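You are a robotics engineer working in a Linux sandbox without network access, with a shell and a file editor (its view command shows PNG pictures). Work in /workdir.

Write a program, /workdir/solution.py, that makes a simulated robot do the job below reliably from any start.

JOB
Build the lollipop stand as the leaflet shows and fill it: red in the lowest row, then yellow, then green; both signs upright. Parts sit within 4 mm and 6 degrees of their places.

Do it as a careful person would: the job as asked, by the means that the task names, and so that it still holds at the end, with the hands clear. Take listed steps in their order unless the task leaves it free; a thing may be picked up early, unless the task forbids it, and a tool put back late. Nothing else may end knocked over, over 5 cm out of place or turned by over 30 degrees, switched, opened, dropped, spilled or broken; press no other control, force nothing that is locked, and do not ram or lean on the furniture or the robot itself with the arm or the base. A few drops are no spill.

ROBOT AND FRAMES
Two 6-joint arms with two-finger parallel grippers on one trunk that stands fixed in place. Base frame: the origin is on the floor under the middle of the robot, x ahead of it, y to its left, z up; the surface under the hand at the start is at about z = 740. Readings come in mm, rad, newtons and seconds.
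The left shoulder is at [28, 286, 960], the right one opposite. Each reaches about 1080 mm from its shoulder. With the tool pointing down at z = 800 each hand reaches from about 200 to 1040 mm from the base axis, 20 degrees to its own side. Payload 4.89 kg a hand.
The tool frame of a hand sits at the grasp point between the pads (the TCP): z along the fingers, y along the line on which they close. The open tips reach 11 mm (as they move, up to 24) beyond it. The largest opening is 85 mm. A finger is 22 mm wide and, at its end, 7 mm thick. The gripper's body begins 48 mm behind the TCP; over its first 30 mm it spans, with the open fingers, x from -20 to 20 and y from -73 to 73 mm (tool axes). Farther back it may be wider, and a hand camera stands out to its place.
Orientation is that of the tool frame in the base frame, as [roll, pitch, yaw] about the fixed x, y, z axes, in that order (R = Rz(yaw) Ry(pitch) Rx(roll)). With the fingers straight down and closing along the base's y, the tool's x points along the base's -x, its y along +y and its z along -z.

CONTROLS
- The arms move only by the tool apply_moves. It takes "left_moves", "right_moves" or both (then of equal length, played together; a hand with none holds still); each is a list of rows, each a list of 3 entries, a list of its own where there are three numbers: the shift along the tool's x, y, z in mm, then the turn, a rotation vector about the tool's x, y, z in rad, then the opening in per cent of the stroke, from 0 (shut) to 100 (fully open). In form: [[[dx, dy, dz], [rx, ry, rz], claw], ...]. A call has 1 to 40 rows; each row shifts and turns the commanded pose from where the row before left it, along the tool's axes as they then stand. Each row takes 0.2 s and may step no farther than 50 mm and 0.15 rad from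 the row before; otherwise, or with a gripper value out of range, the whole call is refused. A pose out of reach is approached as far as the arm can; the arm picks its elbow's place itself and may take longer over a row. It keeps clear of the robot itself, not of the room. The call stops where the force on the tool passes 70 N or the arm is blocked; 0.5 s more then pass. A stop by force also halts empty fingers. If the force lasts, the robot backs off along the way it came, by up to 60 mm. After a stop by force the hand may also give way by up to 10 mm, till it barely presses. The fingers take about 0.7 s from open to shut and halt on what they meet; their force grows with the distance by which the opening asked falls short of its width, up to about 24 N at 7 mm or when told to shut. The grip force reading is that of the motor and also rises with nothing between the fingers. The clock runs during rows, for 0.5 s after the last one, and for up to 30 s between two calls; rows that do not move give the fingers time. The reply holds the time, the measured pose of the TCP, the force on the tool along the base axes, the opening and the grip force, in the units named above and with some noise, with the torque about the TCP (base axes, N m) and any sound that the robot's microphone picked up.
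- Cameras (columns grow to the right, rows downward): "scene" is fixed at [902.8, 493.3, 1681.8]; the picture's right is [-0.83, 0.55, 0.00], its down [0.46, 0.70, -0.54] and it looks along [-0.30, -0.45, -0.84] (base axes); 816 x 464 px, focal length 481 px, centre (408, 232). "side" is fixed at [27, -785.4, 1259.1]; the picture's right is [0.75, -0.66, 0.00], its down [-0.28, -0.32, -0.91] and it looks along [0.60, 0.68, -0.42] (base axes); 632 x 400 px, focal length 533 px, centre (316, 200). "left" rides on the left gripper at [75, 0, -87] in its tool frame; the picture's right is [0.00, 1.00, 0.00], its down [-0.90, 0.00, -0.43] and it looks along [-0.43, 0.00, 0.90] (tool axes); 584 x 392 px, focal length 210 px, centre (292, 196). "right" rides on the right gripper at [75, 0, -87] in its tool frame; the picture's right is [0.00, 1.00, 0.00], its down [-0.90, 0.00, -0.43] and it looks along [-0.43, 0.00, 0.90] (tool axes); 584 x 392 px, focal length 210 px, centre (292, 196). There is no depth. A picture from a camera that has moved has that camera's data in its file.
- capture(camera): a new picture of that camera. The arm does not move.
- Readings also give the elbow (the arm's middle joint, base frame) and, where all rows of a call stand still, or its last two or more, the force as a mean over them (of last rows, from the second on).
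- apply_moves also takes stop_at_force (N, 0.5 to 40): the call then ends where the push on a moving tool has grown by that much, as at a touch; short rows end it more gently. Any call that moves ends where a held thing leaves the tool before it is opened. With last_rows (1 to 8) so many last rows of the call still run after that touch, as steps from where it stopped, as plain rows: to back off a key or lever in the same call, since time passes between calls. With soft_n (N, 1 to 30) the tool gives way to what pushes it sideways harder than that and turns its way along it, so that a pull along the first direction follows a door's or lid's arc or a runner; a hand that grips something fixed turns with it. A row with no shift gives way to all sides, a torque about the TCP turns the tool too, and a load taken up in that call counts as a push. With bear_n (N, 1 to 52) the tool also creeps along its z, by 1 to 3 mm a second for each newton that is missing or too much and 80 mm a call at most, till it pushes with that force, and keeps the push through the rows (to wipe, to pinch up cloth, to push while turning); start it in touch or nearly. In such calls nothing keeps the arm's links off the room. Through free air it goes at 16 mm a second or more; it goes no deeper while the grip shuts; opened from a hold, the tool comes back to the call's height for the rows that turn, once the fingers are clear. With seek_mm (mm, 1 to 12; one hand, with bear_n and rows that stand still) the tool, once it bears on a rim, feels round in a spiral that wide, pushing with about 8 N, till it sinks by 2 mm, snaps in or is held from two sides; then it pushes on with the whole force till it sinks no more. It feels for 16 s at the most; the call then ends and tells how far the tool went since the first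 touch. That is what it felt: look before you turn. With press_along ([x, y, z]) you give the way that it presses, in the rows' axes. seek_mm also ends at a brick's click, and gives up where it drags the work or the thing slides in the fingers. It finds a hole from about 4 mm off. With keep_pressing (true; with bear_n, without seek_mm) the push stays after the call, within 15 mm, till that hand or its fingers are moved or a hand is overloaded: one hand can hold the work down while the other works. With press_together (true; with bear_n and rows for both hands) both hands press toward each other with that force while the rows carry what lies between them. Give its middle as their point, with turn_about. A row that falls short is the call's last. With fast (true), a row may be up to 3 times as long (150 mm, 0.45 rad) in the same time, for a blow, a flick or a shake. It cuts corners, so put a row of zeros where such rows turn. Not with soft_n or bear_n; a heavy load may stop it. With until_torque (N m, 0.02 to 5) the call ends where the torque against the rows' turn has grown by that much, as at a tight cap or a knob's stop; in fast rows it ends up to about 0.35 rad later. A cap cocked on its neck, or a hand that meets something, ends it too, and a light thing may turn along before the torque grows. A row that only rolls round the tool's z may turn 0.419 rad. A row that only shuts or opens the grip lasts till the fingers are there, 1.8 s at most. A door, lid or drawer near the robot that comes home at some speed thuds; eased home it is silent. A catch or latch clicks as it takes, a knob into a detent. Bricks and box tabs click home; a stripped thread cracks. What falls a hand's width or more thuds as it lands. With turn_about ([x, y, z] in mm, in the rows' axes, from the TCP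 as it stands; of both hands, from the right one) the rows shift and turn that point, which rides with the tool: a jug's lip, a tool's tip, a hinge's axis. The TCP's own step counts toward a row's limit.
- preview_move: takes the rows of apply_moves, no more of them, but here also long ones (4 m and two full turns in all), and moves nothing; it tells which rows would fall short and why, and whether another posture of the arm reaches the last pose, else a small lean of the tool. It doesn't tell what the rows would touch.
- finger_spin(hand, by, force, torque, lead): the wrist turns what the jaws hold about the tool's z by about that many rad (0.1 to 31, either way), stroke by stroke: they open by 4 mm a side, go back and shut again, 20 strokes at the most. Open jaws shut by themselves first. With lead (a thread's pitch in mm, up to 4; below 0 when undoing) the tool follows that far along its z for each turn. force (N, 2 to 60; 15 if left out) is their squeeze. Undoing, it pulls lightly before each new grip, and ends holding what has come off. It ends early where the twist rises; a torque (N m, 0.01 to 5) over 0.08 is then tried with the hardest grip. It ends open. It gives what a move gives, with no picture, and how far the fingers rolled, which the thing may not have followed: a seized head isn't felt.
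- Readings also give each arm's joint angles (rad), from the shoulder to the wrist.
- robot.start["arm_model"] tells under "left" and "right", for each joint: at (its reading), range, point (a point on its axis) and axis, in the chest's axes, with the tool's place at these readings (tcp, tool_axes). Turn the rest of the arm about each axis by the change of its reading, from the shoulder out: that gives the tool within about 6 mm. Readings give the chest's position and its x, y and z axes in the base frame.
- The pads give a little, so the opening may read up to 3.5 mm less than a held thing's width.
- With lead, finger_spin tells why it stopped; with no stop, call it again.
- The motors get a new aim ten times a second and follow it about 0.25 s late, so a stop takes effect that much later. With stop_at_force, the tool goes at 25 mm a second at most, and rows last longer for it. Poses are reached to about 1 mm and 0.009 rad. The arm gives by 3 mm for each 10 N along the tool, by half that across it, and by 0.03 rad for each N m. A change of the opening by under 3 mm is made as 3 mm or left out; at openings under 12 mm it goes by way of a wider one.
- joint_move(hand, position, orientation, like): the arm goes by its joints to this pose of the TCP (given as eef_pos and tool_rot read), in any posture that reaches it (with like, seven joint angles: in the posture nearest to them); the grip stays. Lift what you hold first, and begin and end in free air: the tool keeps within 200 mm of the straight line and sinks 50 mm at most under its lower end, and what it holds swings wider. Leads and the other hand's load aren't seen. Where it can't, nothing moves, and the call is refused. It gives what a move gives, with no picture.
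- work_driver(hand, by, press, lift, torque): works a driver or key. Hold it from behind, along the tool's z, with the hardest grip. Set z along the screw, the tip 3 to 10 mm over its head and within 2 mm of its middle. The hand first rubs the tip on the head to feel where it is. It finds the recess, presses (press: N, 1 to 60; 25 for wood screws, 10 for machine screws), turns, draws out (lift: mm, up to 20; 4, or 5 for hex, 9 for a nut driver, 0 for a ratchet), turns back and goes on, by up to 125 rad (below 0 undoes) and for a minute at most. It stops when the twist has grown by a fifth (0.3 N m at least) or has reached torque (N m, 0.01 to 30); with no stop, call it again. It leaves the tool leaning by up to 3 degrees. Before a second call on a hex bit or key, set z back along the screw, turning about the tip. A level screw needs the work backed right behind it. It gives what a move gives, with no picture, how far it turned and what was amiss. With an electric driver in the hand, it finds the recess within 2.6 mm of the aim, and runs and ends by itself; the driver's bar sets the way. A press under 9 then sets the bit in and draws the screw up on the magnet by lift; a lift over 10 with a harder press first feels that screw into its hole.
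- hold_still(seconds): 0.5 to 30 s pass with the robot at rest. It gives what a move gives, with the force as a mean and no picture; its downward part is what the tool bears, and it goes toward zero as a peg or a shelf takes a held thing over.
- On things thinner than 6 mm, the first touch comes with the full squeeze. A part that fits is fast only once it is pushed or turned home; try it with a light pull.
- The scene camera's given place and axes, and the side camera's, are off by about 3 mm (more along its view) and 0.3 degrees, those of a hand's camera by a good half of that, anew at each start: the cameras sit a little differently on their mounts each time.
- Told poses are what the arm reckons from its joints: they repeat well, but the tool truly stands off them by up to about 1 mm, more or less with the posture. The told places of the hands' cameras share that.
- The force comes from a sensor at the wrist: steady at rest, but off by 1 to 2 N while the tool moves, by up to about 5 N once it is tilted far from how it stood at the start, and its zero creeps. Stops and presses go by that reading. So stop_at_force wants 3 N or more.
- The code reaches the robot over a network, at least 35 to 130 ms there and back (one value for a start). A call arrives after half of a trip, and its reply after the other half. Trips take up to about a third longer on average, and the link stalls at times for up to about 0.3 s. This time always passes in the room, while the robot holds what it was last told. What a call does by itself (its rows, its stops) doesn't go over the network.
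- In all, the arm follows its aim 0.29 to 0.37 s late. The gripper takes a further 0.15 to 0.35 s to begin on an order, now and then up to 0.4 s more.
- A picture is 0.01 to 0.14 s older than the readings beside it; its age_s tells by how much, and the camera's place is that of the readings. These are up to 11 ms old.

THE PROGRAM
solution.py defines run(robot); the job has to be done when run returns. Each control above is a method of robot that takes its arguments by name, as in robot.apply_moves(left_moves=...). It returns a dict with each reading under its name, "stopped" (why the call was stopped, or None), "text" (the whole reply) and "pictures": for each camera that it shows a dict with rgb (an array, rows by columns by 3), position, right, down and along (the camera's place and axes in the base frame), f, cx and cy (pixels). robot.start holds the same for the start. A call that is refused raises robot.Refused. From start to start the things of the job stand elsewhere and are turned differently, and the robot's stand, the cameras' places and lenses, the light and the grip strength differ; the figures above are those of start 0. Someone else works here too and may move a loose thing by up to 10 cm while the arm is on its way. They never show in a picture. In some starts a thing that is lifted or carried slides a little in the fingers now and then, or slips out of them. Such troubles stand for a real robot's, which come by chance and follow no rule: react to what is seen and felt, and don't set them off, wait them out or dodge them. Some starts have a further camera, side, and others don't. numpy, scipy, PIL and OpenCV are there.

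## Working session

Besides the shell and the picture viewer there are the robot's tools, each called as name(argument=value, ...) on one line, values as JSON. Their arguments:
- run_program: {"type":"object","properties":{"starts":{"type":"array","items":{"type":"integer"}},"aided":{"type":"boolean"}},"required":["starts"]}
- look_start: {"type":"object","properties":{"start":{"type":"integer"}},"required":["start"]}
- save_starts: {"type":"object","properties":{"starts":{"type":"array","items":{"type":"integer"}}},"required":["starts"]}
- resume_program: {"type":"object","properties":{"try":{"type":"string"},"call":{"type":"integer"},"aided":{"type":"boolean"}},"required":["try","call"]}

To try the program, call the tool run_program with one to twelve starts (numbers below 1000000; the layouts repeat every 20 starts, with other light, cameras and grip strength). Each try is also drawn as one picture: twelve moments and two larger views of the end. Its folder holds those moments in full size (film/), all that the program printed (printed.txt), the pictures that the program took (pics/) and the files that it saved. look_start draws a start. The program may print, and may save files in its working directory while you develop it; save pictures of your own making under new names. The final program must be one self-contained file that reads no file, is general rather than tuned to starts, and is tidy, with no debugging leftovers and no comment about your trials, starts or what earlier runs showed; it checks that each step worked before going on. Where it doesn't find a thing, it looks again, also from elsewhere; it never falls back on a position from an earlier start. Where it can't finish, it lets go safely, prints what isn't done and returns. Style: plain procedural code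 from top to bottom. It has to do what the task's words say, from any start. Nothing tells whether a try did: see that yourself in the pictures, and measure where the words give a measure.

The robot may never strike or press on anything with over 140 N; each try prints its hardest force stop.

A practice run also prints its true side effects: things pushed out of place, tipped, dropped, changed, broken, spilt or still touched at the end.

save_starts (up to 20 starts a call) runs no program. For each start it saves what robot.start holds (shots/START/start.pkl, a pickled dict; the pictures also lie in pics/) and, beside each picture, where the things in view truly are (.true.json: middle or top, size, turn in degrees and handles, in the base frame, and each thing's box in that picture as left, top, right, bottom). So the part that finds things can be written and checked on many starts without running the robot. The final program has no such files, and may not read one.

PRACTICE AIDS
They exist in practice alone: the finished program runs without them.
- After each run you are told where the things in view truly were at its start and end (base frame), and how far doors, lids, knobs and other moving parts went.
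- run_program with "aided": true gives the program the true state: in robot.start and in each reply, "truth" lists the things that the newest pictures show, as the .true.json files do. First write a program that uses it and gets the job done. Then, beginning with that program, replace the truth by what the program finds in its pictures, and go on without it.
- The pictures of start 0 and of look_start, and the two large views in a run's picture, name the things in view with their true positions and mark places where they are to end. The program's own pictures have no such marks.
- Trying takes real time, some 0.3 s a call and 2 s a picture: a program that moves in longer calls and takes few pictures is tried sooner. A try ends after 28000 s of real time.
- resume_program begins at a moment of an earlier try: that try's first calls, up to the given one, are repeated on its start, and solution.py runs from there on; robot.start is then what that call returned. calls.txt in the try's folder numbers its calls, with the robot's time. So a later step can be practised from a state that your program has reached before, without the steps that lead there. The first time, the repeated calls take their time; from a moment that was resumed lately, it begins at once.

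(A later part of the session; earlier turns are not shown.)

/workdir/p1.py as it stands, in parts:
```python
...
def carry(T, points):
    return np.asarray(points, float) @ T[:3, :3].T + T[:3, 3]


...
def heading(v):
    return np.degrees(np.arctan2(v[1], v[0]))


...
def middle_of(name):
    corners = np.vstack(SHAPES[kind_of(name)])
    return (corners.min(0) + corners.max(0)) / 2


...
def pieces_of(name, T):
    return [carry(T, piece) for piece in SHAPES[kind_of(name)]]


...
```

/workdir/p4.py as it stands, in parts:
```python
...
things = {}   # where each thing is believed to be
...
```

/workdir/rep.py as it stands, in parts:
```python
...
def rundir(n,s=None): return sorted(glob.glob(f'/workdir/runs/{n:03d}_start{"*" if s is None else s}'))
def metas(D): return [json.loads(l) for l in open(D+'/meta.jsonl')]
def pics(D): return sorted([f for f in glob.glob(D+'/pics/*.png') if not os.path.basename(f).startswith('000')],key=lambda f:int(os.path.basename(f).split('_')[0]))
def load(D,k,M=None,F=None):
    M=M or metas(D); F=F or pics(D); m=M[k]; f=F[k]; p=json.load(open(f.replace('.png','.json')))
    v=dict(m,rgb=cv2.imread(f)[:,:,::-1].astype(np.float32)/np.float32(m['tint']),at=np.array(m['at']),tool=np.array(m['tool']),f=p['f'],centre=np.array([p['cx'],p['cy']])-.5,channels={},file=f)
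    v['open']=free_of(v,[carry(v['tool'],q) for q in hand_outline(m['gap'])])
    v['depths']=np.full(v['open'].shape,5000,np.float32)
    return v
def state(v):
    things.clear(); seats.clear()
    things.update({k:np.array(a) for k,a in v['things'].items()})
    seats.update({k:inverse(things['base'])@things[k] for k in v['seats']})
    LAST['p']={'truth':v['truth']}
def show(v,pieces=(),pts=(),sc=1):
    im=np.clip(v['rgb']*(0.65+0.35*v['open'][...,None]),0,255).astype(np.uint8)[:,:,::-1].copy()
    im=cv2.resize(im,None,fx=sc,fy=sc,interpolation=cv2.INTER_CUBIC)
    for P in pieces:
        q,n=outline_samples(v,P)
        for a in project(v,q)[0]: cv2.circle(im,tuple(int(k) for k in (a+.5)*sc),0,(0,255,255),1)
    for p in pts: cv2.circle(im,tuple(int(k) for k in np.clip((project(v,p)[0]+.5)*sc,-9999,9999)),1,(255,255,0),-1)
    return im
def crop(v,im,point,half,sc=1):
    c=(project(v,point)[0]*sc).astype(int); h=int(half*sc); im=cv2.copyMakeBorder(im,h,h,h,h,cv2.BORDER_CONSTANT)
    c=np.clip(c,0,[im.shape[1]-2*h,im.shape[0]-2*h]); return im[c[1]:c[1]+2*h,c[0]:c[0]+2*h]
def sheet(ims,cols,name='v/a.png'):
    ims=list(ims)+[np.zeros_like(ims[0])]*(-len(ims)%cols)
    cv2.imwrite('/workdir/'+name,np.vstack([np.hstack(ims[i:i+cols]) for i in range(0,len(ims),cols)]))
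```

```bash
cd /workdir; cat dbg.py rep.py exp.py; ls runs/030_start19; ls runs/030_start19/pics | head -20; ls runs/030_start19/pics | wc -l
```

```text
import json
LAST={}; META=[]
def LOG(*a):
    with open('log.txt','a') as f: print(*a,file=f)
np.set_printoptions(precision=1, suppress=True, linewidth=200)
def six(T):
    return np.concatenate([T[:3, 3], Rotation.from_matrix(T[:3, :3]).as_rotvec(degrees=True)])
def log(side, n, options, reply, aim):
    h = hands[side]; LAST['r']=reply; LAST['n']=LAST.get('n',0)+1
    o={k:v for k,v in options.items() if k!='press_along'}
    LOG(f"   .{LAST['n']} {side[0]} t{reply['time']:.0f} n{n} {o or ''} at{h['pose'][:3,3]} err{six(inverse(aim) @ h['pose'])} F{reply[side + '_wrist_force']} gap{h['gap']}",
          reply['stopped'] or '', [l for l in reply['text'].split('\n') if 'sound' in l.lower() or 'seek' in l.lower()] or '')
def truths(reply=None):
    t=(reply or LAST['r']).get('truth') or []
    return t['things'] if isinstance(t,dict) else t
def snap(view, reply):
    import sys
    LAST['n']=LAST.get('n',0)+1; LAST['p']=reply
    f=sys._getframe(2); who=f.f_code.co_name+'<'+f.f_back.f_code.co_name
    h=hands[view['side']]
    LOG(f"   #{LAST['n']} picture {len(META)} {who}")
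    META.append(dict(n=LAST['n'],side=view['side'],who=who,at=view['at'].tolist(),tool=view['tool'].tolist(),gap=h['gap'],tint=h['tint'].tolist(),holds=h['holds'],
        things={k:v.round(4).tolist() for k,v in things.items()},seats=list(seats),truth=[{a:x[a] for a in('name','centre','yaw','tilt')} for x in truths(reply)]))
    with open('meta.jsonl','a') as g: g.write(json.dumps(META[-1])+'\n')
TRUE={'cheek':('stepped cheek',80),'plate':('price plate',21),'rail':('white rail',12.5),'sign':('pink sign',47.5),'red':('strawberry lollipop',29),'yellow':('lemon lollipop',29),'base':('stand base',9),'green':('x',0)}
def off(name,T):
    n,z=TRUE[kind_of(name)]; E=T@shift(z=z); c=[t for t in truths(LAST['p']) if t['name']==n]
    if not c: return ''
    x=min(c,key=lambda x:np.linalg.norm(x['centre']-E[:3,3]))
    return f"truth{carry(inverse(E),x['centre'])}t{x['tilt']}"
# replay helpers: loads the program + a run's pictures
import json,glob,sys,time,pickle,os
for f in ('p1.py','p2.py','p3.py','dbg.py','p4.py','p5.py'): exec(open('/workdir/'+f).read())
def LOG(*a): print(*a)
LAST['p']={}
def rundir(n,s=None): return sorted(glob.glob(f'/workdir/runs/{n:03d}_start{"*" if s is None else s}'))
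def metas(D): return [json.loads(l) for l in open(D+'/meta.jsonl')]
def pics(D): return sorted([f for f in glob.glob(D+'/pics/*.png') if not os.path.basename(f).startswith('000')],key=lambda f:int(os.path.basename(f).split('_')[0]))
def load(D,k,M=None,F=None):
    M=M or metas(D); F=F or pics(D); m=M[k]; f=F[k]; p=json.load(open(f.replace('.png','.json')))
    v=dict(m,rgb=cv2.imread(f)[:,:,::-1].astype(np.float32)/np.float32(m['tint']),at=np.array(m['at']),tool=np.array(m['tool']),f=p['f'],centre=np.array([p['cx'],p['cy']])-.5,channels={},file=f)
    v['open']=free_of(v,[carry(v['tool'],q) for q in hand_outline(m['gap'])])
    v['depths']=np.full(v['open'].shape,5000,np.float32)
    return v
def state(v):
    things.clear(); seats.clear()
    things.update({k:np.array(a) for k,a in v['things'].items()})
    seats.update({k:inverse(things['base'])@things[k] for k in v['seats']})
    LAST['p']={'truth':v['truth']}
def show(v,pieces=(),pts=(),sc=1):
    im=np.clip(v['rgb']*(0.65+0.35*v['open'][...,None]),0,255).astype(np.uint8)[:,:,::-1].copy()
    im=cv2.resize(im,None,fx=sc,fy=sc,interpolation=cv2.INTER_CUBIC)
    for P in pieces:
        q,n=outline_samples(v,P)
        for a in project(v,q)[0]: cv2.circle(im,tuple(int(k) for k in (a+.5)*sc),0,(0,255,255),1)
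    for p in pts: cv2.circle(im,tuple(int(k) for k in np.clip((project(v,p)[0]+.5)*sc,-9999,9999)),1,(255,255,0),-1)
    return im
def crop(v,im,point,half,sc=1):
    c=(project(v,point)[0]*sc).astype(int); h=int(half*sc); im=cv2.copyMakeBorder(im,h,h,h,h,cv2.BORDER_CONSTANT)
    c=np.clip(c,0,[im.shape[1]-2*h,im.shape[0]-2*h]); return im[c[1]:c[1]+2*h,c[0]:c[0]+2*h]
def sheet(ims,cols,name='v/a.png'):
    ims=list(ims)+[np.zeros_like(ims[0])]*(-len(ims)%cols)
    cv2.imwrite('/workdir/'+name,np.vstack([np.hstack(ims[i:i+cols]) for i in range(0,len(ims),cols)]))

# ---- practice harness: lets parts fall on purpose to test the recovery
DROPS={'cheek':2,'plate':1,'rail':2}; RNG=np.random.default_rng(); SEEN=[None]
SKIP=True
_run=run; _bring=bring; ARM=[None]
class Dropper:
    def __init__(s,r): s.r=r; s.start=r.start; s.rng=np.random.default_rng()
    def __getattr__(s,n): return getattr(s.r,n)
    def apply_moves(s,**k):
        side=ARM[0]
        if side and side+'_moves' in k:
            ARM[0]=None; rows=k[side+'_moves']; i=int(s.rng.uniform(0,1)*len(rows))
            LOG('DROP at row',i,'of',len(rows))
            rows=rows[:i+4]
            for row in rows[i:]: row[2]=min(100,(hands[side]['width']+16)/0.85)
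            s.r.apply_moves(**{side+'_moves':rows})
            s.r.hold_still(seconds=1.5)
            return s.r.apply_moves(**{side+'_moves':[[[0,0,0],[0,0,0],0]]})
        return s.r.apply_moves(**k)
def bring(robot,side,target):
    k=kind_of(hands[side]['holds'])
    new=SEEN[0] is not hands[side]['taken_from']; SEEN[0]=hands[side]['taken_from']
    if DROPS.get(k) and new and RNG.random()<0.65:
        DROPS[k]-=1; ARM[0]=side
    _bring(robot,side,target)
if SKIP:
    def fill_rows(robot): raise Setback('skipped')
def run(robot): _run(Dropper(robot))
calls.txt
film
film.png
log.txt
meta.jsonl
pics
printed.txt
solution.py
000_left.json
000_left.png
000_right.json
000_right.png
000_scene.json
000_scene.png
000_side.json
000_side.png
003_right.json
003_right.png
006_right.json
006_right.png
008_right.json
008_right.png
010_right.json
010_right.png
015_left.json
015_left.png
018_left.json
018_left.png
360
```

```bash
cd /workdir; cat p4.py
```

```text
# ---------------------------------------------------------------- moving and looking

class Setback(Exception):
    """A step did not go as it should."""


SIDES = ("left", "right")
OTHER = {"left": "right", "right": "left"}
REST = {"left": lying(400, 600, 180, 1100) @ DOWN, "right": lying(400, -600, 180, 1100) @ DOWN}

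table_top = boxed([box(0, 1300, -900, 900, TABLE - 200, TABLE)])
hands = {}    # for each side: its pose, its opening, what it holds, and what is known of its camera
things = {}   # where each thing is believed to be
seats = {}    # for each thing that is in its place: its frame on the base
racked = []   # the parts that have not yet been taken from the rack
fallen = []   # the parts that were found lying anyhow
snags = []    # tool poses at which a grasp failed


def solids_of(name, T):
    if kind_of(name) in COLOURS:
        return [solid(T, radius=BALL), solid(T @ shift(z=STICK / 2), (0, 0, STICK / 2 - 1), STICK_RADIUS)]
    return boxed(pieces_of(name, T))


def surroundings(side, but=None, world=None):
    """The solids of all things but one, and of the other arm, which rests unless it holds something."""
    other = hands[OTHER[side]]
    arm = arm_solids(OTHER[side], other["pose"] if other["holds"] else REST[OTHER[side]], 85)
    return arm + [s for name, T in (world or things).items() if name != but for s in solids_of(name, T)]


def load_of(name, grasp):
    """A held thing in the tool frame; a flat part together with the room into which it may slide."""
    sags = (0, 25) if kind_of(name) in PAINT and abs(grasp[1, 1]) > 0.9 else (0,)
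    return [s for sag in sags for s in solids_of(name, inverse(grasp) @ shift(z=-sag))]


def note(reply):
    for side, hand in hands.items():
        hand["pose"] = frame(reply[side + "_eef_pos"], Rotation.from_euler("xyz", reply[side + "_tool_rot"]).as_matrix())
        hand["gap"] = reply[side + "_finger_gap"]
        if hand["holds"]:
            things[hand["holds"]] = hand["pose"] @ inverse(hand["grasp"])


def drive(robot, side, poses, opening=None, **options):
    """Leads a hand through poses; returns why it was stopped, or None."""
    hand = hands[side]
    hand["opening"] = hand["opening"] if opening is None else opening
    poses = [T for before, after in zip([hand["pose"]] + poses, poses) for T in line(before, after, 49, 8.4)]
    for first in range(0, len(poses), 40):
        rows, aim = [], hand["pose"]
        for T in poses[first:first + 40]:
            step, aim = inverse(aim) @ T, T
            rows.append([step[:3, 3].tolist(), Rotation.from_matrix(step[:3, :3]).as_rotvec().tolist(), hand["opening"] / 0.85])
        reply = robot.apply_moves(**{side + "_moves": rows}, **options)
        note(reply)
        log(side, len(rows), options, reply, aim)  # dbg
        if hand["holds"] and hand["opening"] == 0 and hand["gap"] < hand["width"] - 2.5:
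            things[hand["holds"]], hand["holds"] = hand["taken_from"], None
            raise Setback("it slipped out of the fingers")
        if reply["stopped"]:
            return reply["stopped"]
    return None


def slide(robot, side, goal, step=44.0, opening=None, **options):
    return drive(robot, side, line(hands[side]["pose"], goal, step), opening, **options)


def grip(robot, side, opening):
    drive(robot, side, [hands[side]["pose"]], opening)
    return hands[side]["gap"]


def go(robot, side, goal, opening=None, insist=True):
    """Takes a hand to a pose by a clear way, after the other hand has made room; returns whether it got there."""
    hand, other = hands[side], hands[OTHER[side]]
    if goal is not REST[side] and not other["holds"] and apart(other["pose"], REST[OTHER[side]])[0] > 15:
        go(robot, OTHER[side], REST[OTHER[side]], 85)
    load = load_of(hand["holds"], hand["grasp"]) if hand["holds"] else ()
    way = route(side, hand["pose"], goal, hand["gap"], table_top + surroundings(side, hand["holds"]), load)
    if way is None:
        raise Setback("there is no clear way")
    stop = drive(robot, side, way, opening)
    if not stop and 1.5 < sum(apart(hand["pose"], goal)) < 25:
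        stop = slide(robot, side, goal)
    there = sum(apart(hand["pose"], goal)) < 6
    if stop or insist and not there:
        raise Setback(f"the arm did not get there ({stop or 'out of reach'})")
    return there


def camera_frame(picture):
    u, _, w = np.linalg.svd(np.array([picture["right"], picture["down"], picture["along"]], float).T)
    return frame(picture["position"], u @ w)


def take_picture(robot, side):
    hand, reply = hands[side], robot.capture(camera=side)
    picture = reply["pictures"][side]
    told = camera_frame(picture)
    view = {"side": side, "rgb": picture["rgb"].astype(np.float32) / hand["tint"], "channels": {},
            "at": told @ hand["correction"], "tool": told @ inverse(hand["mount"]),
            "f": picture["f"], "centre": np.array([picture["cx"], picture["cy"]]) - 0.5,
            "depths": np.full(picture["rgb"].shape[:2], 5000, np.float32)}
    view["open"] = free_of(view, [carry(view["tool"], piece) for piece in hand_outline(hand["gap"])])
    snap(view, reply)  # dbg
    return view


def look(robot, side, point, azimuths, slope, distance):
    """Pictures of a point from each azimuth that can be reached, at about a slope from the vertical."""
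    views = []
    for azimuth in azimuths:
        poses = np.array([lying(*point[:2], azimuth + swing, point[2]) @ turn("y", slope * share) @ shift(z=distance + extra)
                          @ turn("z", roll) @ turn("y", -11) @ DOWN @ shift(-75, 0, 87)
                          for share, swing, extra in ((1, 0, 0), (1, 15, 0), (1, -15, 0), (0.6, 0, 0), (0.6, 0, 50))
                          for roll in (0, 60, -60, 120, -120, 180)])
        obstacles = table_top + surroundings(side)
        for pose in poses[clearance(side, poses, 85, obstacles) > 20][:4]:
            if route(side, hands[side]["pose"], pose, 85, obstacles) and go(robot, side, pose, 85, insist=False):
                views.append(take_picture(robot, side))
                break
    return views


def by_reach(point):
    return sorted(SIDES, key=lambda side: np.linalg.norm(point - SHOULDER * MIRROR[side]))


def survey(robot, attempt):
    """Pictures of the whole table from above, from other places at each attempt."""
    offset = ((0, 0), (-30, 45), (10, -45), (-60, 0))[attempt % 4]
    stations = {"left": ((560, 260, 15), (740, 260, 0)), "right": ((560, -400, 15), (740, -400, 0), (740, -100, 0), (560, -100, 15))}
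    views = []
    for side in sorted(SIDES, key=lambda side: -apart(hands[side]["pose"], REST[side])[0]):
        for x, y, lean in stations[side]:
            go(robot, side, lying(x + offset[0], y + offset[1], 180, 1060) @ turn("y", -lean) @ DOWN, 85)
            views.append(take_picture(robot, side))
    return views


# ---------------------------------------------------------------- learning where things are

FLAT = np.array([1, 1, 0, 0, 0, 0.25])
WIDE = (12, 6, 3, 2.5)


def loose(kind):
    return [name for name in things if kind_of(name) == kind and name not in seats]


def set_base(T):
    things["base"] = T
    things.update({name: T @ seat for name, seat in seats.items()})


def others(*names):
    """The pieces of all things that may hide something, but for the named ones."""
    return [piece for name, T in things.items() if name not in (*names, "base", "leaflet") for piece in pieces_of(name, T)]


def past_things(views, *names):
    """Pictures that know where the base and the other things block the sight of the named ones."""
    return [behind(view, others(*names) + pieces_of("base", things["base"])) for view in views]


def calibrate(robot, side):
    """Sees the base from four sides, which shows how the hand's camera really sits."""
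    base, views = things["base"], []
    for swing in (-125, -45, 45, 125):
        azimuth = heading(base[:3, 3] - SHOULDER * MIRROR[side]) + 180 + swing
        poses = np.array([lying(*base[:2, 3], azimuth + change, 940) @ shift(-40) @ DOWN for change in (0, 15, -15, 30, -30)])
        for pose in poses[clearance(side, poses, 85, surroundings(side), margin=3) > 15][:1]:
            go(robot, side, pose, 85)
            views.append(take_picture(robot, side))
    base, share, correction = fit_outline([(view, SHAPES["base"], "dark") for view in views], base, 20 * FLAT, WIDE,
                                          camera=[1.2, 1.2, 2, 0.15, 0.15, 0.15])
    LOG("cal", side, round(share, 2), six(correction), six(base))  # dbg
    if share < 0.55:
        raise Setback("the base is not where it was seen")
    set_base(base)
    return views, correction


def face_base(views):
    """Turns the base's frame so that its front is at the slot of the price plate."""
    def slot_depth(base):
        points = carry(base @ SEATS["plate"][0], [[(x, y, 12) for x in range(-36, 37, 6)] for y in (-7, 0, 7)])
        shades = np.array([sample(channel(view, "shade"), project(view, points)[0], np.nan) for view in views])
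        return np.nanmedian(shades[:, 1] - np.maximum(shades[:, 0], shades[:, 2]))

    LOG("slot", [slot_depth(things["base"] @ turn("z", yaw)) for yaw in (0, 180)])  # dbg
    set_base(max((things["base"] @ turn("z", yaw) for yaw in (0, 180)), key=slot_depth))


def find_rack(views):
    score, rack = search(views, rack_probes(racked), range(0, 360, 3), cell=4)[0]
    LOG("rack", round(score, 2), six(rack))  # dbg
    if score > 0.45:
        things["rack"] = rack
        things.update({name: rack @ IN_RACK[name] for name in racked})
    elif racked:
        raise Setback("the rack is not to be seen")


def uncovered(view, name):
    """A picture without what may hide an upright flat part or look like it, and without its foot."""
    local, half = inverse(things[name]), np.abs(SHAPES[kind_of(name)])[..., 0].max()
    front = np.sign(carry(local, view["at"][:3, 3])[1])
    hiding = [piece for other, at in things.items() if other not in (name, "base", "rack", "leaflet") for piece in pieces_of(other, at)
              if kind_of(other) == kind_of(name) or (front * carry(local, piece)[:, 1]).max() > 0]
    return without(view, hiding + [carry(things[name], box(-half - 3, half + 3, -4, 4, -10, 13))])


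def fit_base(views, spread=2, reaches=(8, 4, 2.5)):
    """The base's frame as its outline and those of the cheeks on it show it, and the share that was met."""
    sights = [(without(view, others()), SHAPES["base"], "dark") for view in views]
    sights += [(uncovered(view, name), pieces_of(name, seat), "blue") for name, seat in seats.items() if kind_of(name) == "cheek" for view in views]
    base, share, _ = fit_outline(sights, things["base"], spread * FLAT, reaches)
    LOG("base", len(views), round(share, 2), six(inverse(things["base"]) @ base), off("base", base))  # dbg
    return base, share


def fit_part(views, name):
    """A part's frame as the pictures show it, and whether they show it well."""
    T, kind = things[name], kind_of(name)
    if kind == "rail":
        views = [without(view, others(*(n for n in things if kind_of(n) in ("cheek", "rail", "rack", "block"))), 1) for view in views]
        T, rings = fit_dots(views, RAIL_HOLES, T, "blue", 6, (5, 5, 5, 0.5, 4, 3))
        LOG("fit", name, rings, six(T), off(name, T))  # dbg
        return T, rings >= max(4, 2.4 * len(views))
    standing = T[2, 2] > 0.98 and not any(hand["holds"] for hand in hands.values())
    if standing:
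        T = T @ turned(name, "x", np.degrees(np.arcsin(T[2, 1])) * -(kind == "plate"))
    sights = [(uncovered(view, name), SHAPES[kind], PAINT[kind]) for view in views]
    T, share, _ = fit_outline(sights, T, (5, 5, 5, 0.15 if standing and kind == "plate" else 2, 3, 3), WIDE)
    LOG("fit", name, round(share, 2), six(T), off(name, T))  # dbg
    return T, share > 0.5


def find_block(views):
    score, block = search(views, rim_probes("is wood", 75, 95, 28, 1, 9), range(0, 180, 4), cell=4)[0]
    LOG("block", round(score, 2), six(block))  # dbg
    if score < 0.55:
        raise Setback("the block is not to be seen")
    things["block"] = fit_dots(views, BLOCK_HOLES, block, "shade", 2.5, 20 * FLAT, 10)[0]


def find_table_edge(views):
    """Notes where the table ends on the right."""
    area = np.repeat(things["block"][:2, 3], 2) + [-260, 0, -520, -130]
    light, seen = plan_map(views, "light", TABLE, area, 1.0)
    steps = np.median((light[:, 6:] - light[:, :-6]) * (seen[:, 6:] == seen[:, :-6]), axis=0)
    edge = area[2] + 3 + np.argmax(np.convolve(steps, np.ones(5), "same"))
    LOG("edge", edge - things["block"][1, 3], steps.max())  # dbg
    table_top[:] = boxed([box(0, 1300, edge - 2, 900, TABLE - 200, TABLE)])


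def find_base(views):
    """Finds the base again: where it was, or else anywhere on the table."""
    old = things["base"]
    base, share = fit_base(views, 4)
    if share < 0.5:
        set_base(search(views, base_probes(), heading(old[:3, 0]) + np.arange(-60, 61, 3))[0][1])
        base, share = fit_base(views, 10, WIDE)
    set_base(base if share >= 0.5 and sum(apart(base, old)) > 4 else old)
    if share < 0.5:
        raise Setback("the base is not to be seen")


def renew(kind, frames):
    """Replaces what is believed of the loose things of a kind."""
    for name in loose(kind):
        del things[name]
    for T in frames:
        things[next(f"{kind} {n}" for n in itertools.count(1) if f"{kind} {n}" not in things)] = T


def find_rails(views):
    """Notes the loose rails; returns whether all were found."""
    taken, found = [things[name] for name in seats if kind_of(name) == "rail"], []
    if len(taken) == 3:
        return True
    guesses = [things[name] for name in loose("rail")] + [things["base"] @ seat for seat in SEATS["rail"] if seats]
    for T in guesses + [T for _, T in search(views, rail_probes(), range(0, 180, 2), count=12, spacing=15)]:
        T, rings = fit_dots(views, RAIL_HOLES, T, "blue", 6, 6 * FLAT, 5)
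        LOG("rail 0", rings, six(T))  # dbg
        clear = all(nearness(np.array([solids_of("rail", T)]), solids_of("rail", other))[0] > -8 for other in found + taken)
        if rings >= 4 and clear:
            found.append(T)
        if len(found + taken) == 3:
            break
    renew("rail", found)
    return len(found + taken) == 3


def find_fallen(robot, name, views):
    """Finds a part that may lie anyhow: roughly in pictures of the table, then from close by."""
    kind = kind_of(name)
    alike = [piece for other, T in things.items() if other != name and kind_of(other) in (kind, PAINT.get(kind), "leaflet") for piece in pieces_of(other, T)]
    guesses = [things["base"] @ seat for seat in SEATS[kind]] + [things["rack"] @ T for other, T in IN_RACK.items() if other == name]
    views = [without(view, alike) for view in past_things(views, name)]
    things[name], score = hunt(views, kind, guesses + [things.get(name, guesses[0])], things["base"])
    LOG("hunt", name, round(score), six(things[name]))  # dbg
    middle = carry(things[name], middle_of(name))
    close = []
    for side, azimuths in zip(by_reach(middle), ([55, 125, 235, 305], [20, 90, 160, 200, 270, 340])):
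        if len(close) < 3:
            close += look(robot, side, middle, heading(things[name][:3, 0]) + np.array(azimuths), 40, 270)
    views += [without(view, alike) for view in past_things(close, name)]
    things[name], score = hunt(views, kind, guesses + [things[name]], things["base"])
    LOG("hunt", name, round(score), six(things[name]), things[name][2, :3].round(2).tolist(), off(name, things[name]))  # dbg
    if score < 30:
        del things[name]
        raise Setback("it is not to be seen")
    if kind == "rail":
        rolled = [things[name] @ turned(name, "x", roll) for roll in (180, 0, 90, -90, 45, -45)]
        T, rings = max((fit_dots(close, RAIL_HOLES, T, "blue", 6, (5, 5, 5, 3, 3, 3)) for T in rolled), key=lambda fit: fit[1])
        LOG("rolls", rings, T[2, :3].round(2).tolist())  # dbg
        things[name] = T if rings >= 3 else rolled[0]
    else:
        T, seen = fit_part(close, name)
        things[name] = T if seen else things[name]
        if kind != "cheek":
            things[name] = print_upward(past_things(close, name), kind, things[name])
    fallen.append(name)


def find_lollipops(robot, views, colour):
    """Notes the loose lollipops of a colour, with a closer look at doubtful ones; returns whether all were found."""
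    def prepared(views):
        return [without(view, alike, 3) for view in past_things(views, *(name for hue in COLOURS for name in loose(hue)))]

    def is_new(centre):
        return len(planted + found) < 4 and all(np.linalg.norm(centre - T[:3, 3]) > 20 for T in planted + found)

    planted, found, doubts = [things[name] for name in seats if kind_of(name) == colour], [], []
    if len(planted) == 4:
        return True
    alike = [piece for T in planted for piece in pieces_of(colour, T)] + pieces_of("plate", things.get("plate", np.eye(4))) * (colour == "yellow")
    views = prepared(views)
    balls = find_balls(views, colour, WORK_AREA, (13, 27, 41, 60, 80))
    if seats:
        balls += find_balls(views, colour, np.repeat(things["base"][:2, 3], 2) + [-150, 150, -150, 150], range(70, 180, 13))
    pictured = [s for name in ("leaflet", "sign") if name in things for s in solids_of(name, things[name])]
    for _, centre in sorted(balls, key=lambda ball: -ball[0]):
        if is_new(centre) and nearness(np.array([[solid(shift(*centre))]]), pictured)[0] > 8:
            T, wrapper, stick = spot_lollipop(views, colour, centre)
            LOG(colour, centre, T[:3, 3], np.round(T[:3, 2], 2).tolist(), round(wrapper, 2), round(stick, 2))  # dbg
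            if wrapper > 0.78 and stick > 0.3 and is_new(T[:3, 3]):
                found.append(T)
            elif wrapper > 0.4:
                doubts.append((wrapper, T[:3, 3]))
    for centre in [centre for _, centre in sorted(doubts, key=lambda doubt: -doubt[0]) if is_new(centre)][:5]:
        if is_new(centre):
            close = prepared(look(robot, by_reach(centre)[0], centre, (0, 90, 180, 270), 25, 200))
            T, wrapper, stick = spot_lollipop(close or views, colour, centre)
            LOG("doubt", colour, centre, T[:3, 3], np.round(T[:3, 2], 2).tolist(), round(wrapper, 2), round(stick, 2))  # dbg
            if wrapper > 0.68 and stick > 0.1 and is_new(T[:3, 3]):
                found.append(T)
    renew(colour, found)
    return len(planted + found) == 4


def learn_table(robot, attempt):
    """Finds all things, and the tint and the true place of each hand's camera."""
    things.clear()
    for hand in hands.values():
        hand.update(tint=np.ones(3, np.float32), correction=np.eye(4))
    views = survey(robot, attempt)
    for side in SIDES:
        hands[side]["tint"] = table_tint([view for view in views if view["side"] == side])
    views = [dict(view, rgb=view["rgb"] / hands[view["side"]]["tint"]) for view in views]
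    for name, probes, yaws, cell in (("leaflet", leaflet_probes(), range(-9, 10, 3), 4), ("base", base_probes(), range(0, 180, 3), 3)):
        score, things[name] = search(views, probes, yaws, cell=cell)[0]
        LOG(name, round(score, 2), six(things[name]))  # dbg
        if score < 0.55:
            raise Setback(f"the {name} is not to be seen")
    racked[:] = IN_RACK
    find_rack(views)
    for side in sorted(SIDES, key=lambda side: -apart(hands[side]["pose"], REST[side])[0]):
        close, correction = calibrate(robot, side)
        hands[side]["correction"] = correction
        views = [dict(view, at=view["at"] @ correction) if view["side"] == side else view for view in views + close]
    face_base(views)
    find_block(views)
    find_table_edge(views)
    if not all([find_rails(views)] + [find_lollipops(robot, views, colour) for colour in COLOURS]):
        raise Setback("not all rails and lollipops are to be seen")
```

```bash
cd /workdir; cat > t8.py <<'EOF'
exec(open('rep.py').read())
D=rundir(30,19)[0]; M=metas(D); F=pics(D)
ks=[k for k,m in enumerate(M) if m['holds']]
for k in ks[:14]:
    m=M[k]; T=np.array(m['things']['cheek 1'])
    print(k,m['who'],m['side'],[ (t['centre'],t['yaw'],t['tilt']) for t in m['truth'] if t['name'] in('stepped cheek','stand base')], heading(T[:3,0]), heading(np.array(m['things']['base'])[:3,0]))
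ims=[]
for k in ks[3:9]:
    v=load(D,k,M,F); state(v)
    T=things['cheek 1']
    im=show(v,pieces_of('cheek 1',T),sc=2)
    ims.append(crop(v,im,carry(T,middle_of('cheek')),110,2))
sheet(ims,3)
EOF
python t8.py; grep -n 'left (0, 0)' -B6 -A3 runs/030_start19/log.txt | sed -n 1,24p | cut -c1-200
```

```text
259-base 3 1.0 [ 0.3 -0.5  0.   0.   0.   0. ] truth[-0.1 -0.2  0. ]t0
260-   .173 l t418 n1  at[511.1  60.1 877. ] err[-0.   0.  -0.5  0.1  0.4  0.1] F[2.6, -1.1, -0.5] gap61.6  
261-   .174 l t419 n1  at[509.1  60.  873.5] err[ 0.4  0.   1.5 -0.1  0.1 -0.2] F[2.7, -1.1, -0.6] gap61.6  
262-   .175 l t422 n14 {'stop_at_force': 4} at[510.6  60.5 847.2] err[ 0.4  0.5 -0.2 -0.  -0.3  0.1] F[2.2, -1.2, -0.4] gap61.6  
263-   .176 l t423 n1  at[510.6  60.2 844.1] err[-0.1  0.2  0.1 -0.1  0.  -0.1] F[2.4, -0.9, 0.0] gap61.6  
264-   .177 l t425 n21 {'stop_at_force': 4} at[511.4  60.1 839.8] err[13.9 -0.1 -8.  -0.   0.2  0.1] F[2.5, -0.6, 0.5] gap61.6 stopped in row 8 (left hand): the force on the tool changed by as much as
265:left (0, 0) 13.0 [-0.  -0.5]
266-   .178 l t426 n1  at[511.2  59.8 843. ] err[ 0.3 -0.3  0.1 -0.  -0.  -0.1] F[2.5, -1.5, -1.2] gap61.6  
267-   .179 l t427 n1  at[510.7  59.1 842.8] err[-0.2  0.3  0.1 -0.   0.2  0. ] F[2.6, -1.3, -0.6] gap61.6  
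268-   .180 l t429 n20 {'stop_at_force': 4} at[510.6  59.  840.1] err[14.5  0.1 -7.4 -0.   0.2  0.1] F[2.1, -1.6, 0.5] gap61.6 stopped in row 7 (left hand): the force on the tool changed by as much as
--
335-base 3 1.0 [ 0.1  0.2  0.   0.   0.  -0.1] truth[-0.1 -0.4  0. ]t0
336-   .232 l t500 n1  at[510.8  59.2 875.4] err[-0.8 -0.1 -0.4 -0.   0.3  0.4] F[2.8, -1.2, -0.2] gap61.6  
337-   .233 l t501 n1  at[509.6  58.7 873.2] err[ 0.4 -0.5  0.4 -0.3 -0.1  0.1] F[2.4, -1.1, 0.1] gap61.6  
338-   .234 l t504 n14 {'stop_at_force': 4} at[510.6  59.2 846. ] err[-0.2 -0.1 -0.5  0.2 -0.2 -0.1] F[2.7, -1.2, -0.1] gap61.6  
339-   .235 l t505 n1  at[510.4  59.4 843. ] err[-0.1  0.1 -0.3  0.  -0.2  0. ] F[2.4, -1.5, -0.5] gap61.6  
340-   .236 l t507 n21 {'stop_at_force': 4} at[510.3  59.3 839.6] err[14.8 -0.1 -7.5 -0.3 -0.1  0.2] F[1.9, -1.1, 0.9] gap61.6 stopped in row 7 (left hand): the force on the tool changed by as much as
341:left (0, 0) 13.6 [ 0.1 -0.6]
342-   .237 l t508 n1  at[510.4  59.5 842.5] err[-0.1  0.2 -0.1 -0.  -0.  -0.1] F[2.6, -1.1, -0.7] gap61.6  
343-   .238 l t509 n1  at[510.6  57.8 842.2] err[-0.5 -0.3 -0.3  0.2  0.4  0. ] F[2.3, -1.1, -1.0] gap61.6  
344-   .239 l t511 n20 {'stop_at_force': 4} at[510.3  57.8 839.4] err[14.7 -0.3 -7.4  0.2  0.4  0. ] F[2.8, -0.9, 0.6] gap61.6 stopped in row 6 (left hand): the force on the tool changed by as much as
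--
489-base 3 1.0 [ 0.4 -0.5  0.   0.   0.  -0. ] truth[-0.1 -0.5  0. ]t0
490-   .344 l t708 n1  at[510.6  60.  874.5] err[-0.   0.3 -0.4 -0.1  0.2 -0.2] F[2.3, -1.3, -0.4] gap61.6  Traceback (most recent call last):
  File "/workdir/t8.py", line 13, in <module>
    sheet(ims,3)
    ~~~~~^^^^^^^
  File "<string>", line 32, in sheet
IndexError: list index out of range
```

View /workdir/v/a.png

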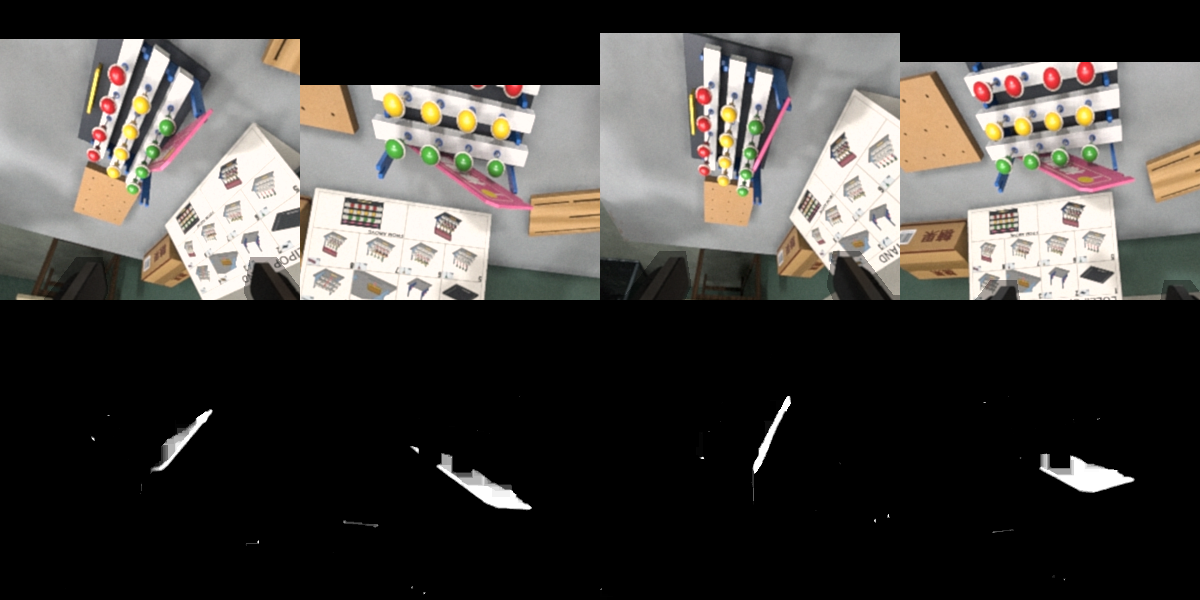

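```bash
cd /workdir; cat > t8.py <<'EOF'
exec(open('rep.py').read())
D=rundir(30,19)[0]; M=metas(D); F=pics(D)
ks=[k for k,m in enumerate(M) if 'see_held' in m['who']]
for k in ks[:18:3]:
    m=M[k]; T=np.array(m['things']['cheek 1'])
    print(k,m['who'],m['side'],[ (t['centre'],t['yaw'],t['tilt']) for t in m['truth'] if t['name'] in('stepped cheek','stand base')], heading(T[:3,0]), heading(np.array(m['things']['base'])[:3,0]))
ims=[]
for k in ks[3:9]:
    v=load(D,k,M,F); state(v)
    T=things['cheek 1']
    im=show(v,pieces_of('cheek 1',T),sc=2)
    ims.append(crop(v,im,carry(T,middle_of('cheek')),110,2))
sheet(ims,3)
EOF
python t8.py
```

```text
55 look<see_held right [([589.0, 110.0, 749.0], -179.0, 0), ([812.0, 430.0, 826.0], -86.0, 0), ([487.0, 99.0, 877.0], -89.0, 4)] 91.05433421169786 -88.96285223401081
58 look<see_held right [([589.0, 110.0, 749.0], -179.0, 0), ([812.0, 430.0, 826.0], -86.0, 0), ([490.0, 101.0, 875.0], -87.0, 3)] 91.1230780661497 -88.94566578830214
78 look<see_held right [([589.0, 110.0, 749.0], -179.0, 0), ([812.0, 430.0, 826.0], -86.0, 0), ([487.0, 99.0, 875.0], -89.0, 1)] 91.20327512878212 -88.96858109087947
81 look<see_held right [([589.0, 110.0, 749.0], -179.0, 0), ([812.0, 430.0, 826.0], -86.0, 0), ([489.0, 100.0, 874.0], -87.0, 2)] 91.53577343903616 -88.9857677847806
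101 look<see_held right [([589.0, 110.0, 749.0], -179.0, 0), ([812.0, 430.0, 826.0], -86.0, 0), ([487.0, 99.0, 877.0], -89.0, 1)] 91.19754691982196 -88.9857677847806
104 look<see_held right [([589.0, 110.0, 749.0], -179.0, 0), ([812.0, 430.0, 826.0], -86.0, 0), ([489.0, 99.0, 874.0], -87.0, 3)] 91.01996113362121 -88.97430996837362Traceback (most recent call last):
  File "/workdir/t8.py", line 11, in <module>
    im=show(v,pieces_of('cheek 1',T),sc=2)
  File "<string>", line 24, in show
  File "<string>", line 209, in outline_samples
cv2.error: OpenCV(4.12.0) /io/opencv/modules/imgproc/src/convhull.cpp:143: error: (-215:Assertion failed) total >= 0 && (depth == CV_32F || depth == CV_32S) in function 'convexHull'
```

View /workdir/v/a.png

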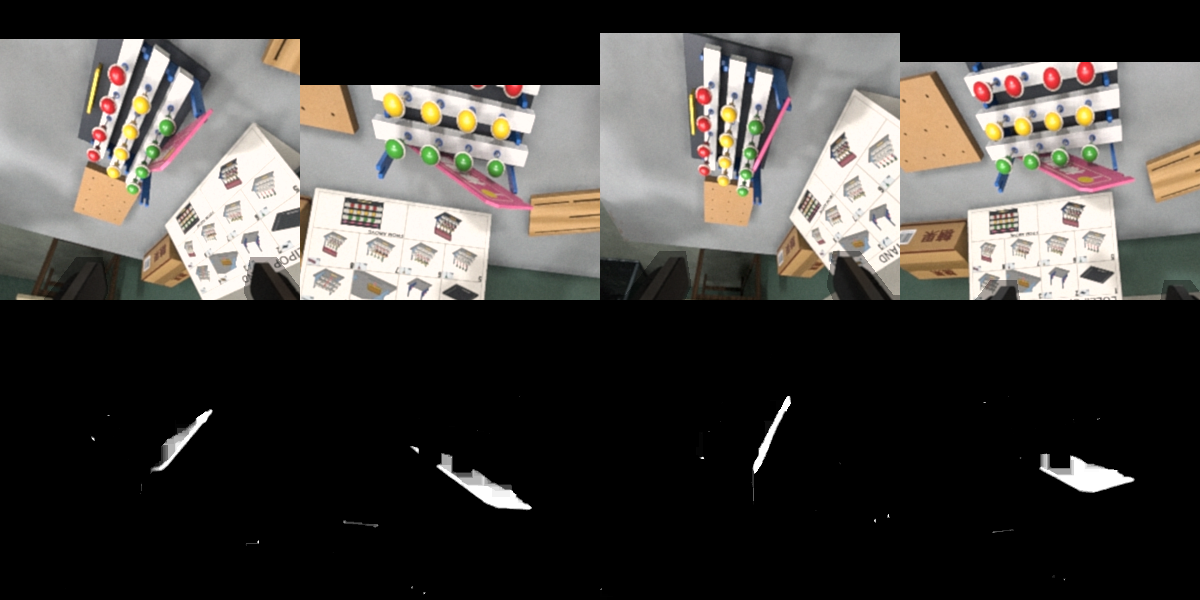

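```bash
cd /workdir; sed -n 175,330p p3.py
```

```text
    for z, side in itertools.product((10, 40), (-1, 1)):
        probes.append(("shade", z, [(0.577 * z, 220 * side)], [(0.577 * z, 203 * side)], 0.15))
    return probes


def rail_probes():
    probes = []
    for x in HOLES:
        probes.append(("is ring", 25, [(x - 3, 0), (x + 3, 0), (x, -3), (x, 3)], [(x - 15, 0), (x + 15, 0)], 0.4))
        probes.append(("shade", 25, [(x, 0)], [(x - 15, 0), (x + 15, 0)], 0.3))
    for x in (-100, 100):
        probes.append(("light", 25, [(x, -5), (x, 5)], [(x, -19), (x, 19)], 60))
    return probes


def rack_probes(names):
    marks = {"cheek": ("is blue", ((25, (-62, -20, 20, 62)), (65, (-62, -25)), (140, (-62,)))),
             "plate": ("is yellow", ((34, (-34, 0, 34)),)),
             "sign": ("is pink", ((88, (-100, -50, 0, 50, 100)), (22, (-110, 110))))}
    probes = rim_probes("is wood", 63, 134, 18, 1.0, 9)[::3]
    for name in names:
        colour, levels = marks[kind_of(name)]
        for z, spots in levels:
            probes += [(colour, z + 6, carry(IN_RACK[name], [(x, 0, 0)])[:, :2], None, 1.0) for x in spots]
    return probes


# ---------------------------------------------------------------- fitting outlines and dots

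def outline_samples(view, pieces):
    """Points on the outline of a union of convex pieces, with the outward direction in the picture."""
    hulls, points, normals = [], [], []
    for piece in pieces:
        pixels = project(view, piece)[0]
        order = cv2.convexHull(pixels.astype(np.float32), returnPoints=False)[:, 0]
        a, b = pixels[order], pixels[np.roll(order, -1)]
        outward = unit((b - a)[:, ::-1] * [1, -1] + 1e-9)
        hulls.append((a, outward))
        for k, (i, j) in enumerate(zip(order, np.roll(order, -1))):
            length = np.linalg.norm(b[k] - a[k])
            n = int(min(length, 4 + length / 4, 50)) * (length > 2.5)
            share = np.linspace(1.2, length - 1.2, n)[:, None] / (length + 1e-9)
            points.append(piece[i] + share * (piece[j] - piece[i]))
            normals.append(np.tile(outward[k], (n, 1)))
    points, normals = np.vstack(points), np.vstack(normals)
    pixels, depth = project(view, points)
    keep = depth > 25
    for a, outward in hulls:
        keep &= (((pixels + 0.4 * normals)[:, None] - a) * outward).sum(-1).max(1) > 0
    return points[keep], normals[keep]


def find_edges(image, mask, pixels, normals, reach):
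    """Where the image falls off along each normal: the places, and flags for 'in sight' and 'found'."""
    steps = np.arange(-reach - 1.5, reach + 1.6, 0.5)
    lines = pixels[:, None] + steps[:, None] * normals[:, None]
    along = normals[:, None, ::-1] * [1, -1]
    profile = sum(sample(image, lines + k * along) for k in (-0.8, 0, 0.8)) / 3
    clear = sample(mask, lines) > 0.99
    fall = np.where(clear[:, :-4] & clear[:, 4:], profile[:, :-4] - profile[:, 4:], 0)
    middle = steps[2:-2]
    crests = fall[:, 1:-1] * (fall[:, 1:-1] >= np.maximum(fall[:, :-2], fall[:, 2:]))
    peak = np.argmax(crests * (1 - 0.4 * np.abs(middle[1:-1]) / reach), axis=1) + 1
    low, top, high = (fall[np.arange(len(peak)), peak + k] for k in (-1, 0, 1))
    offset = middle[peak] + np.clip(0.25 * (low - high) / np.minimum(low - 2 * top + high, -1e-6), -0.5, 0.5)
    in_sight = clear[:, np.abs(steps) <= 2.5].all(1)
    return pixels + offset[:, None] * normals, in_sight, in_sight & (top > 10) & (top >= np.maximum(low, high))


def fit_outline(sights, T, spread, reaches=(8, 4, 2.5), camera=np.zeros(6)):
    """Moves a frame so that the outlines of its shapes meet the edges in the pictures.

    A sight is (picture, the shape's pieces, the channel in which it stands out). spread and camera say how far
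    each of the six freedoms of the frame and of the camera may be off.
    Returns the frame, the share of the visible outline that was met, and the camera's correction.
    """
    spread = np.concatenate([spread, camera])
    free = np.flatnonzero(spread)

    def state(x):
        twelve = np.zeros(12)
        twelve[free] = x[:-1] * spread[free]
        correction = nudge(twelve[6:])
        return T @ nudge(twelve[:6]), [dict(view, at=view["at"] @ correction) for view, _, _ in sights], correction

    def misses(x):
        now, views, _ = state(x)
        across = [((project(views[k], carry(now, p))[0] - e) * n).sum(1) for k, p, n, e in matches]
        return np.concatenate([np.concatenate(across) + 0.15 * x[-1], x])

    x = np.zeros(len(free) + 1)
    for reach in reaches:
        (now, views, _), matches, total = state(x), [], 0
        for k, (view, (_, pieces, name)) in enumerate(zip(views, sights)):
            points, normals = outline_samples(view, [carry(now, piece) for piece in pieces])
            if len(points):
                edges, in_sight, found = find_edges(channel(view, name), view["open"], project(view, points)[0], normals, reach)
                matches.append((k, carry(inverse(now), points[found]), normals[found], edges[found]))
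                total += in_sight.sum()
        if sum(len(match[1]) for match in matches) < 8:
            return T, 0.0, np.eye(4)
        x = least_squares(misses, x, loss="cauchy", f_scale=reach / 5, max_nfev=20).x
    return state(x)[0], float((np.abs(misses(x)[:-len(x)]) < 1.0).sum() / total), state(x)[2]


def find_dot(view, name, spot, radius, reach):
    """The pixel at the middle of a round mark that lies in a frame's plane near its origin, or None."""
    if between(spot[:3, 2], view["at"][:3, 3] - spot[:3, 3]) > 68:
        return None
    grid = np.arange(-radius - reach - 3, radius + reach + 3.1, 0.5)
    x, y = np.meshgrid(grid, grid, indexing="ij")
    pixels = project(view, carry(spot, np.stack([x, y, 0 * x], -1)))[0]
    patch, clear = sample(channel(view, name), pixels), sample(view["open"], pixels) > 0.99
    n = int(2 * radius + 5)
    distance = np.hypot(*np.mgrid[-n:n + 1, -n:n + 1]) / 2
    mark = np.clip(radius + 0.5 - distance, 0, 1)
    if name == "blue":
        mark *= np.clip(distance - 0.6 * radius + 0.5, 0, 1)
    match = cv2.matchTemplate(patch, cv2.GaussianBlur(mark, (0, 0), 1.5).astype(np.float32), cv2.TM_CCOEFF_NORMED)
    i, j = np.unravel_index(np.argmax(match), match.shape)
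    inside = 0 < i < len(match) - 1 and 0 < j < len(match) - 1
    if not inside or match[i, j] < 0.6 or not clear[i + 3:i + 2 * n - 2, j + 3:j + 2 * n - 2].all():
        return None
    fine = [0.25 * (a - c) / min(a - 2 * b + c, -1e-6) for a, b, c in (match[i - 1:i + 2, j], match[i, j - 1:j + 2])]
    return project(view, carry(spot, [grid[i + n] + fine[0], grid[j + n] + fine[1], 0]))[0]


def fit_dots(views, dots, T, name, radius, spread, reach=7.0):
    """Moves a frame so that its dots meet the marks in the pictures; returns it and how many were met."""
    spread = np.asarray(spread, float)
    matches = []
    for view in views:
        for dot in dots:
            pixel = find_dot(view, name, T @ shift(*dot), radius, reach)
            if pixel is not None:
                matches.append((view, dot, pixel))
    if not matches:
        return T, 0

    def misses(x):
        now = T @ nudge(x * spread)
        return np.concatenate([project(view, carry(now, dot))[0] - pixel for view, dot, pixel in matches] + [0.3 * x])

    x = least_squares(misses, np.zeros(6), loss="soft_l1", f_scale=0.5, max_nfev=30).x
    return T @ nudge(x * spread), int((np.linalg.norm(misses(x)[:-6].reshape(-1, 2), axis=1) < 1.5).sum())


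# ---------------------------------------------------------------- finding a part that lies anyhow

PAINT = {"cheek": "blue", "plate": "yellow", "sign": "pink"}


def scattered(frames, kind, shifts, turns, chance):
    """The frames, each shifted and turned about the part's middle at random."""
    changes, sizes = np.tile(np.eye(4), (len(frames), 1, 1)), chance.normal(size=(2, len(frames), 3)) * (chance.random((2, len(frames), 3)) < 0.6)
    changes[:, :3, :3] = Rotation.from_rotvec(sizes[0] * turns, degrees=True).as_matrix()
```

```bash
cd /workdir; sed -i 's/q,n=outline_samples(v,P)/q,n=outline_samples(v,[P])/' rep.py; python t8.py >/dev/null
```

```text
(no output)
```

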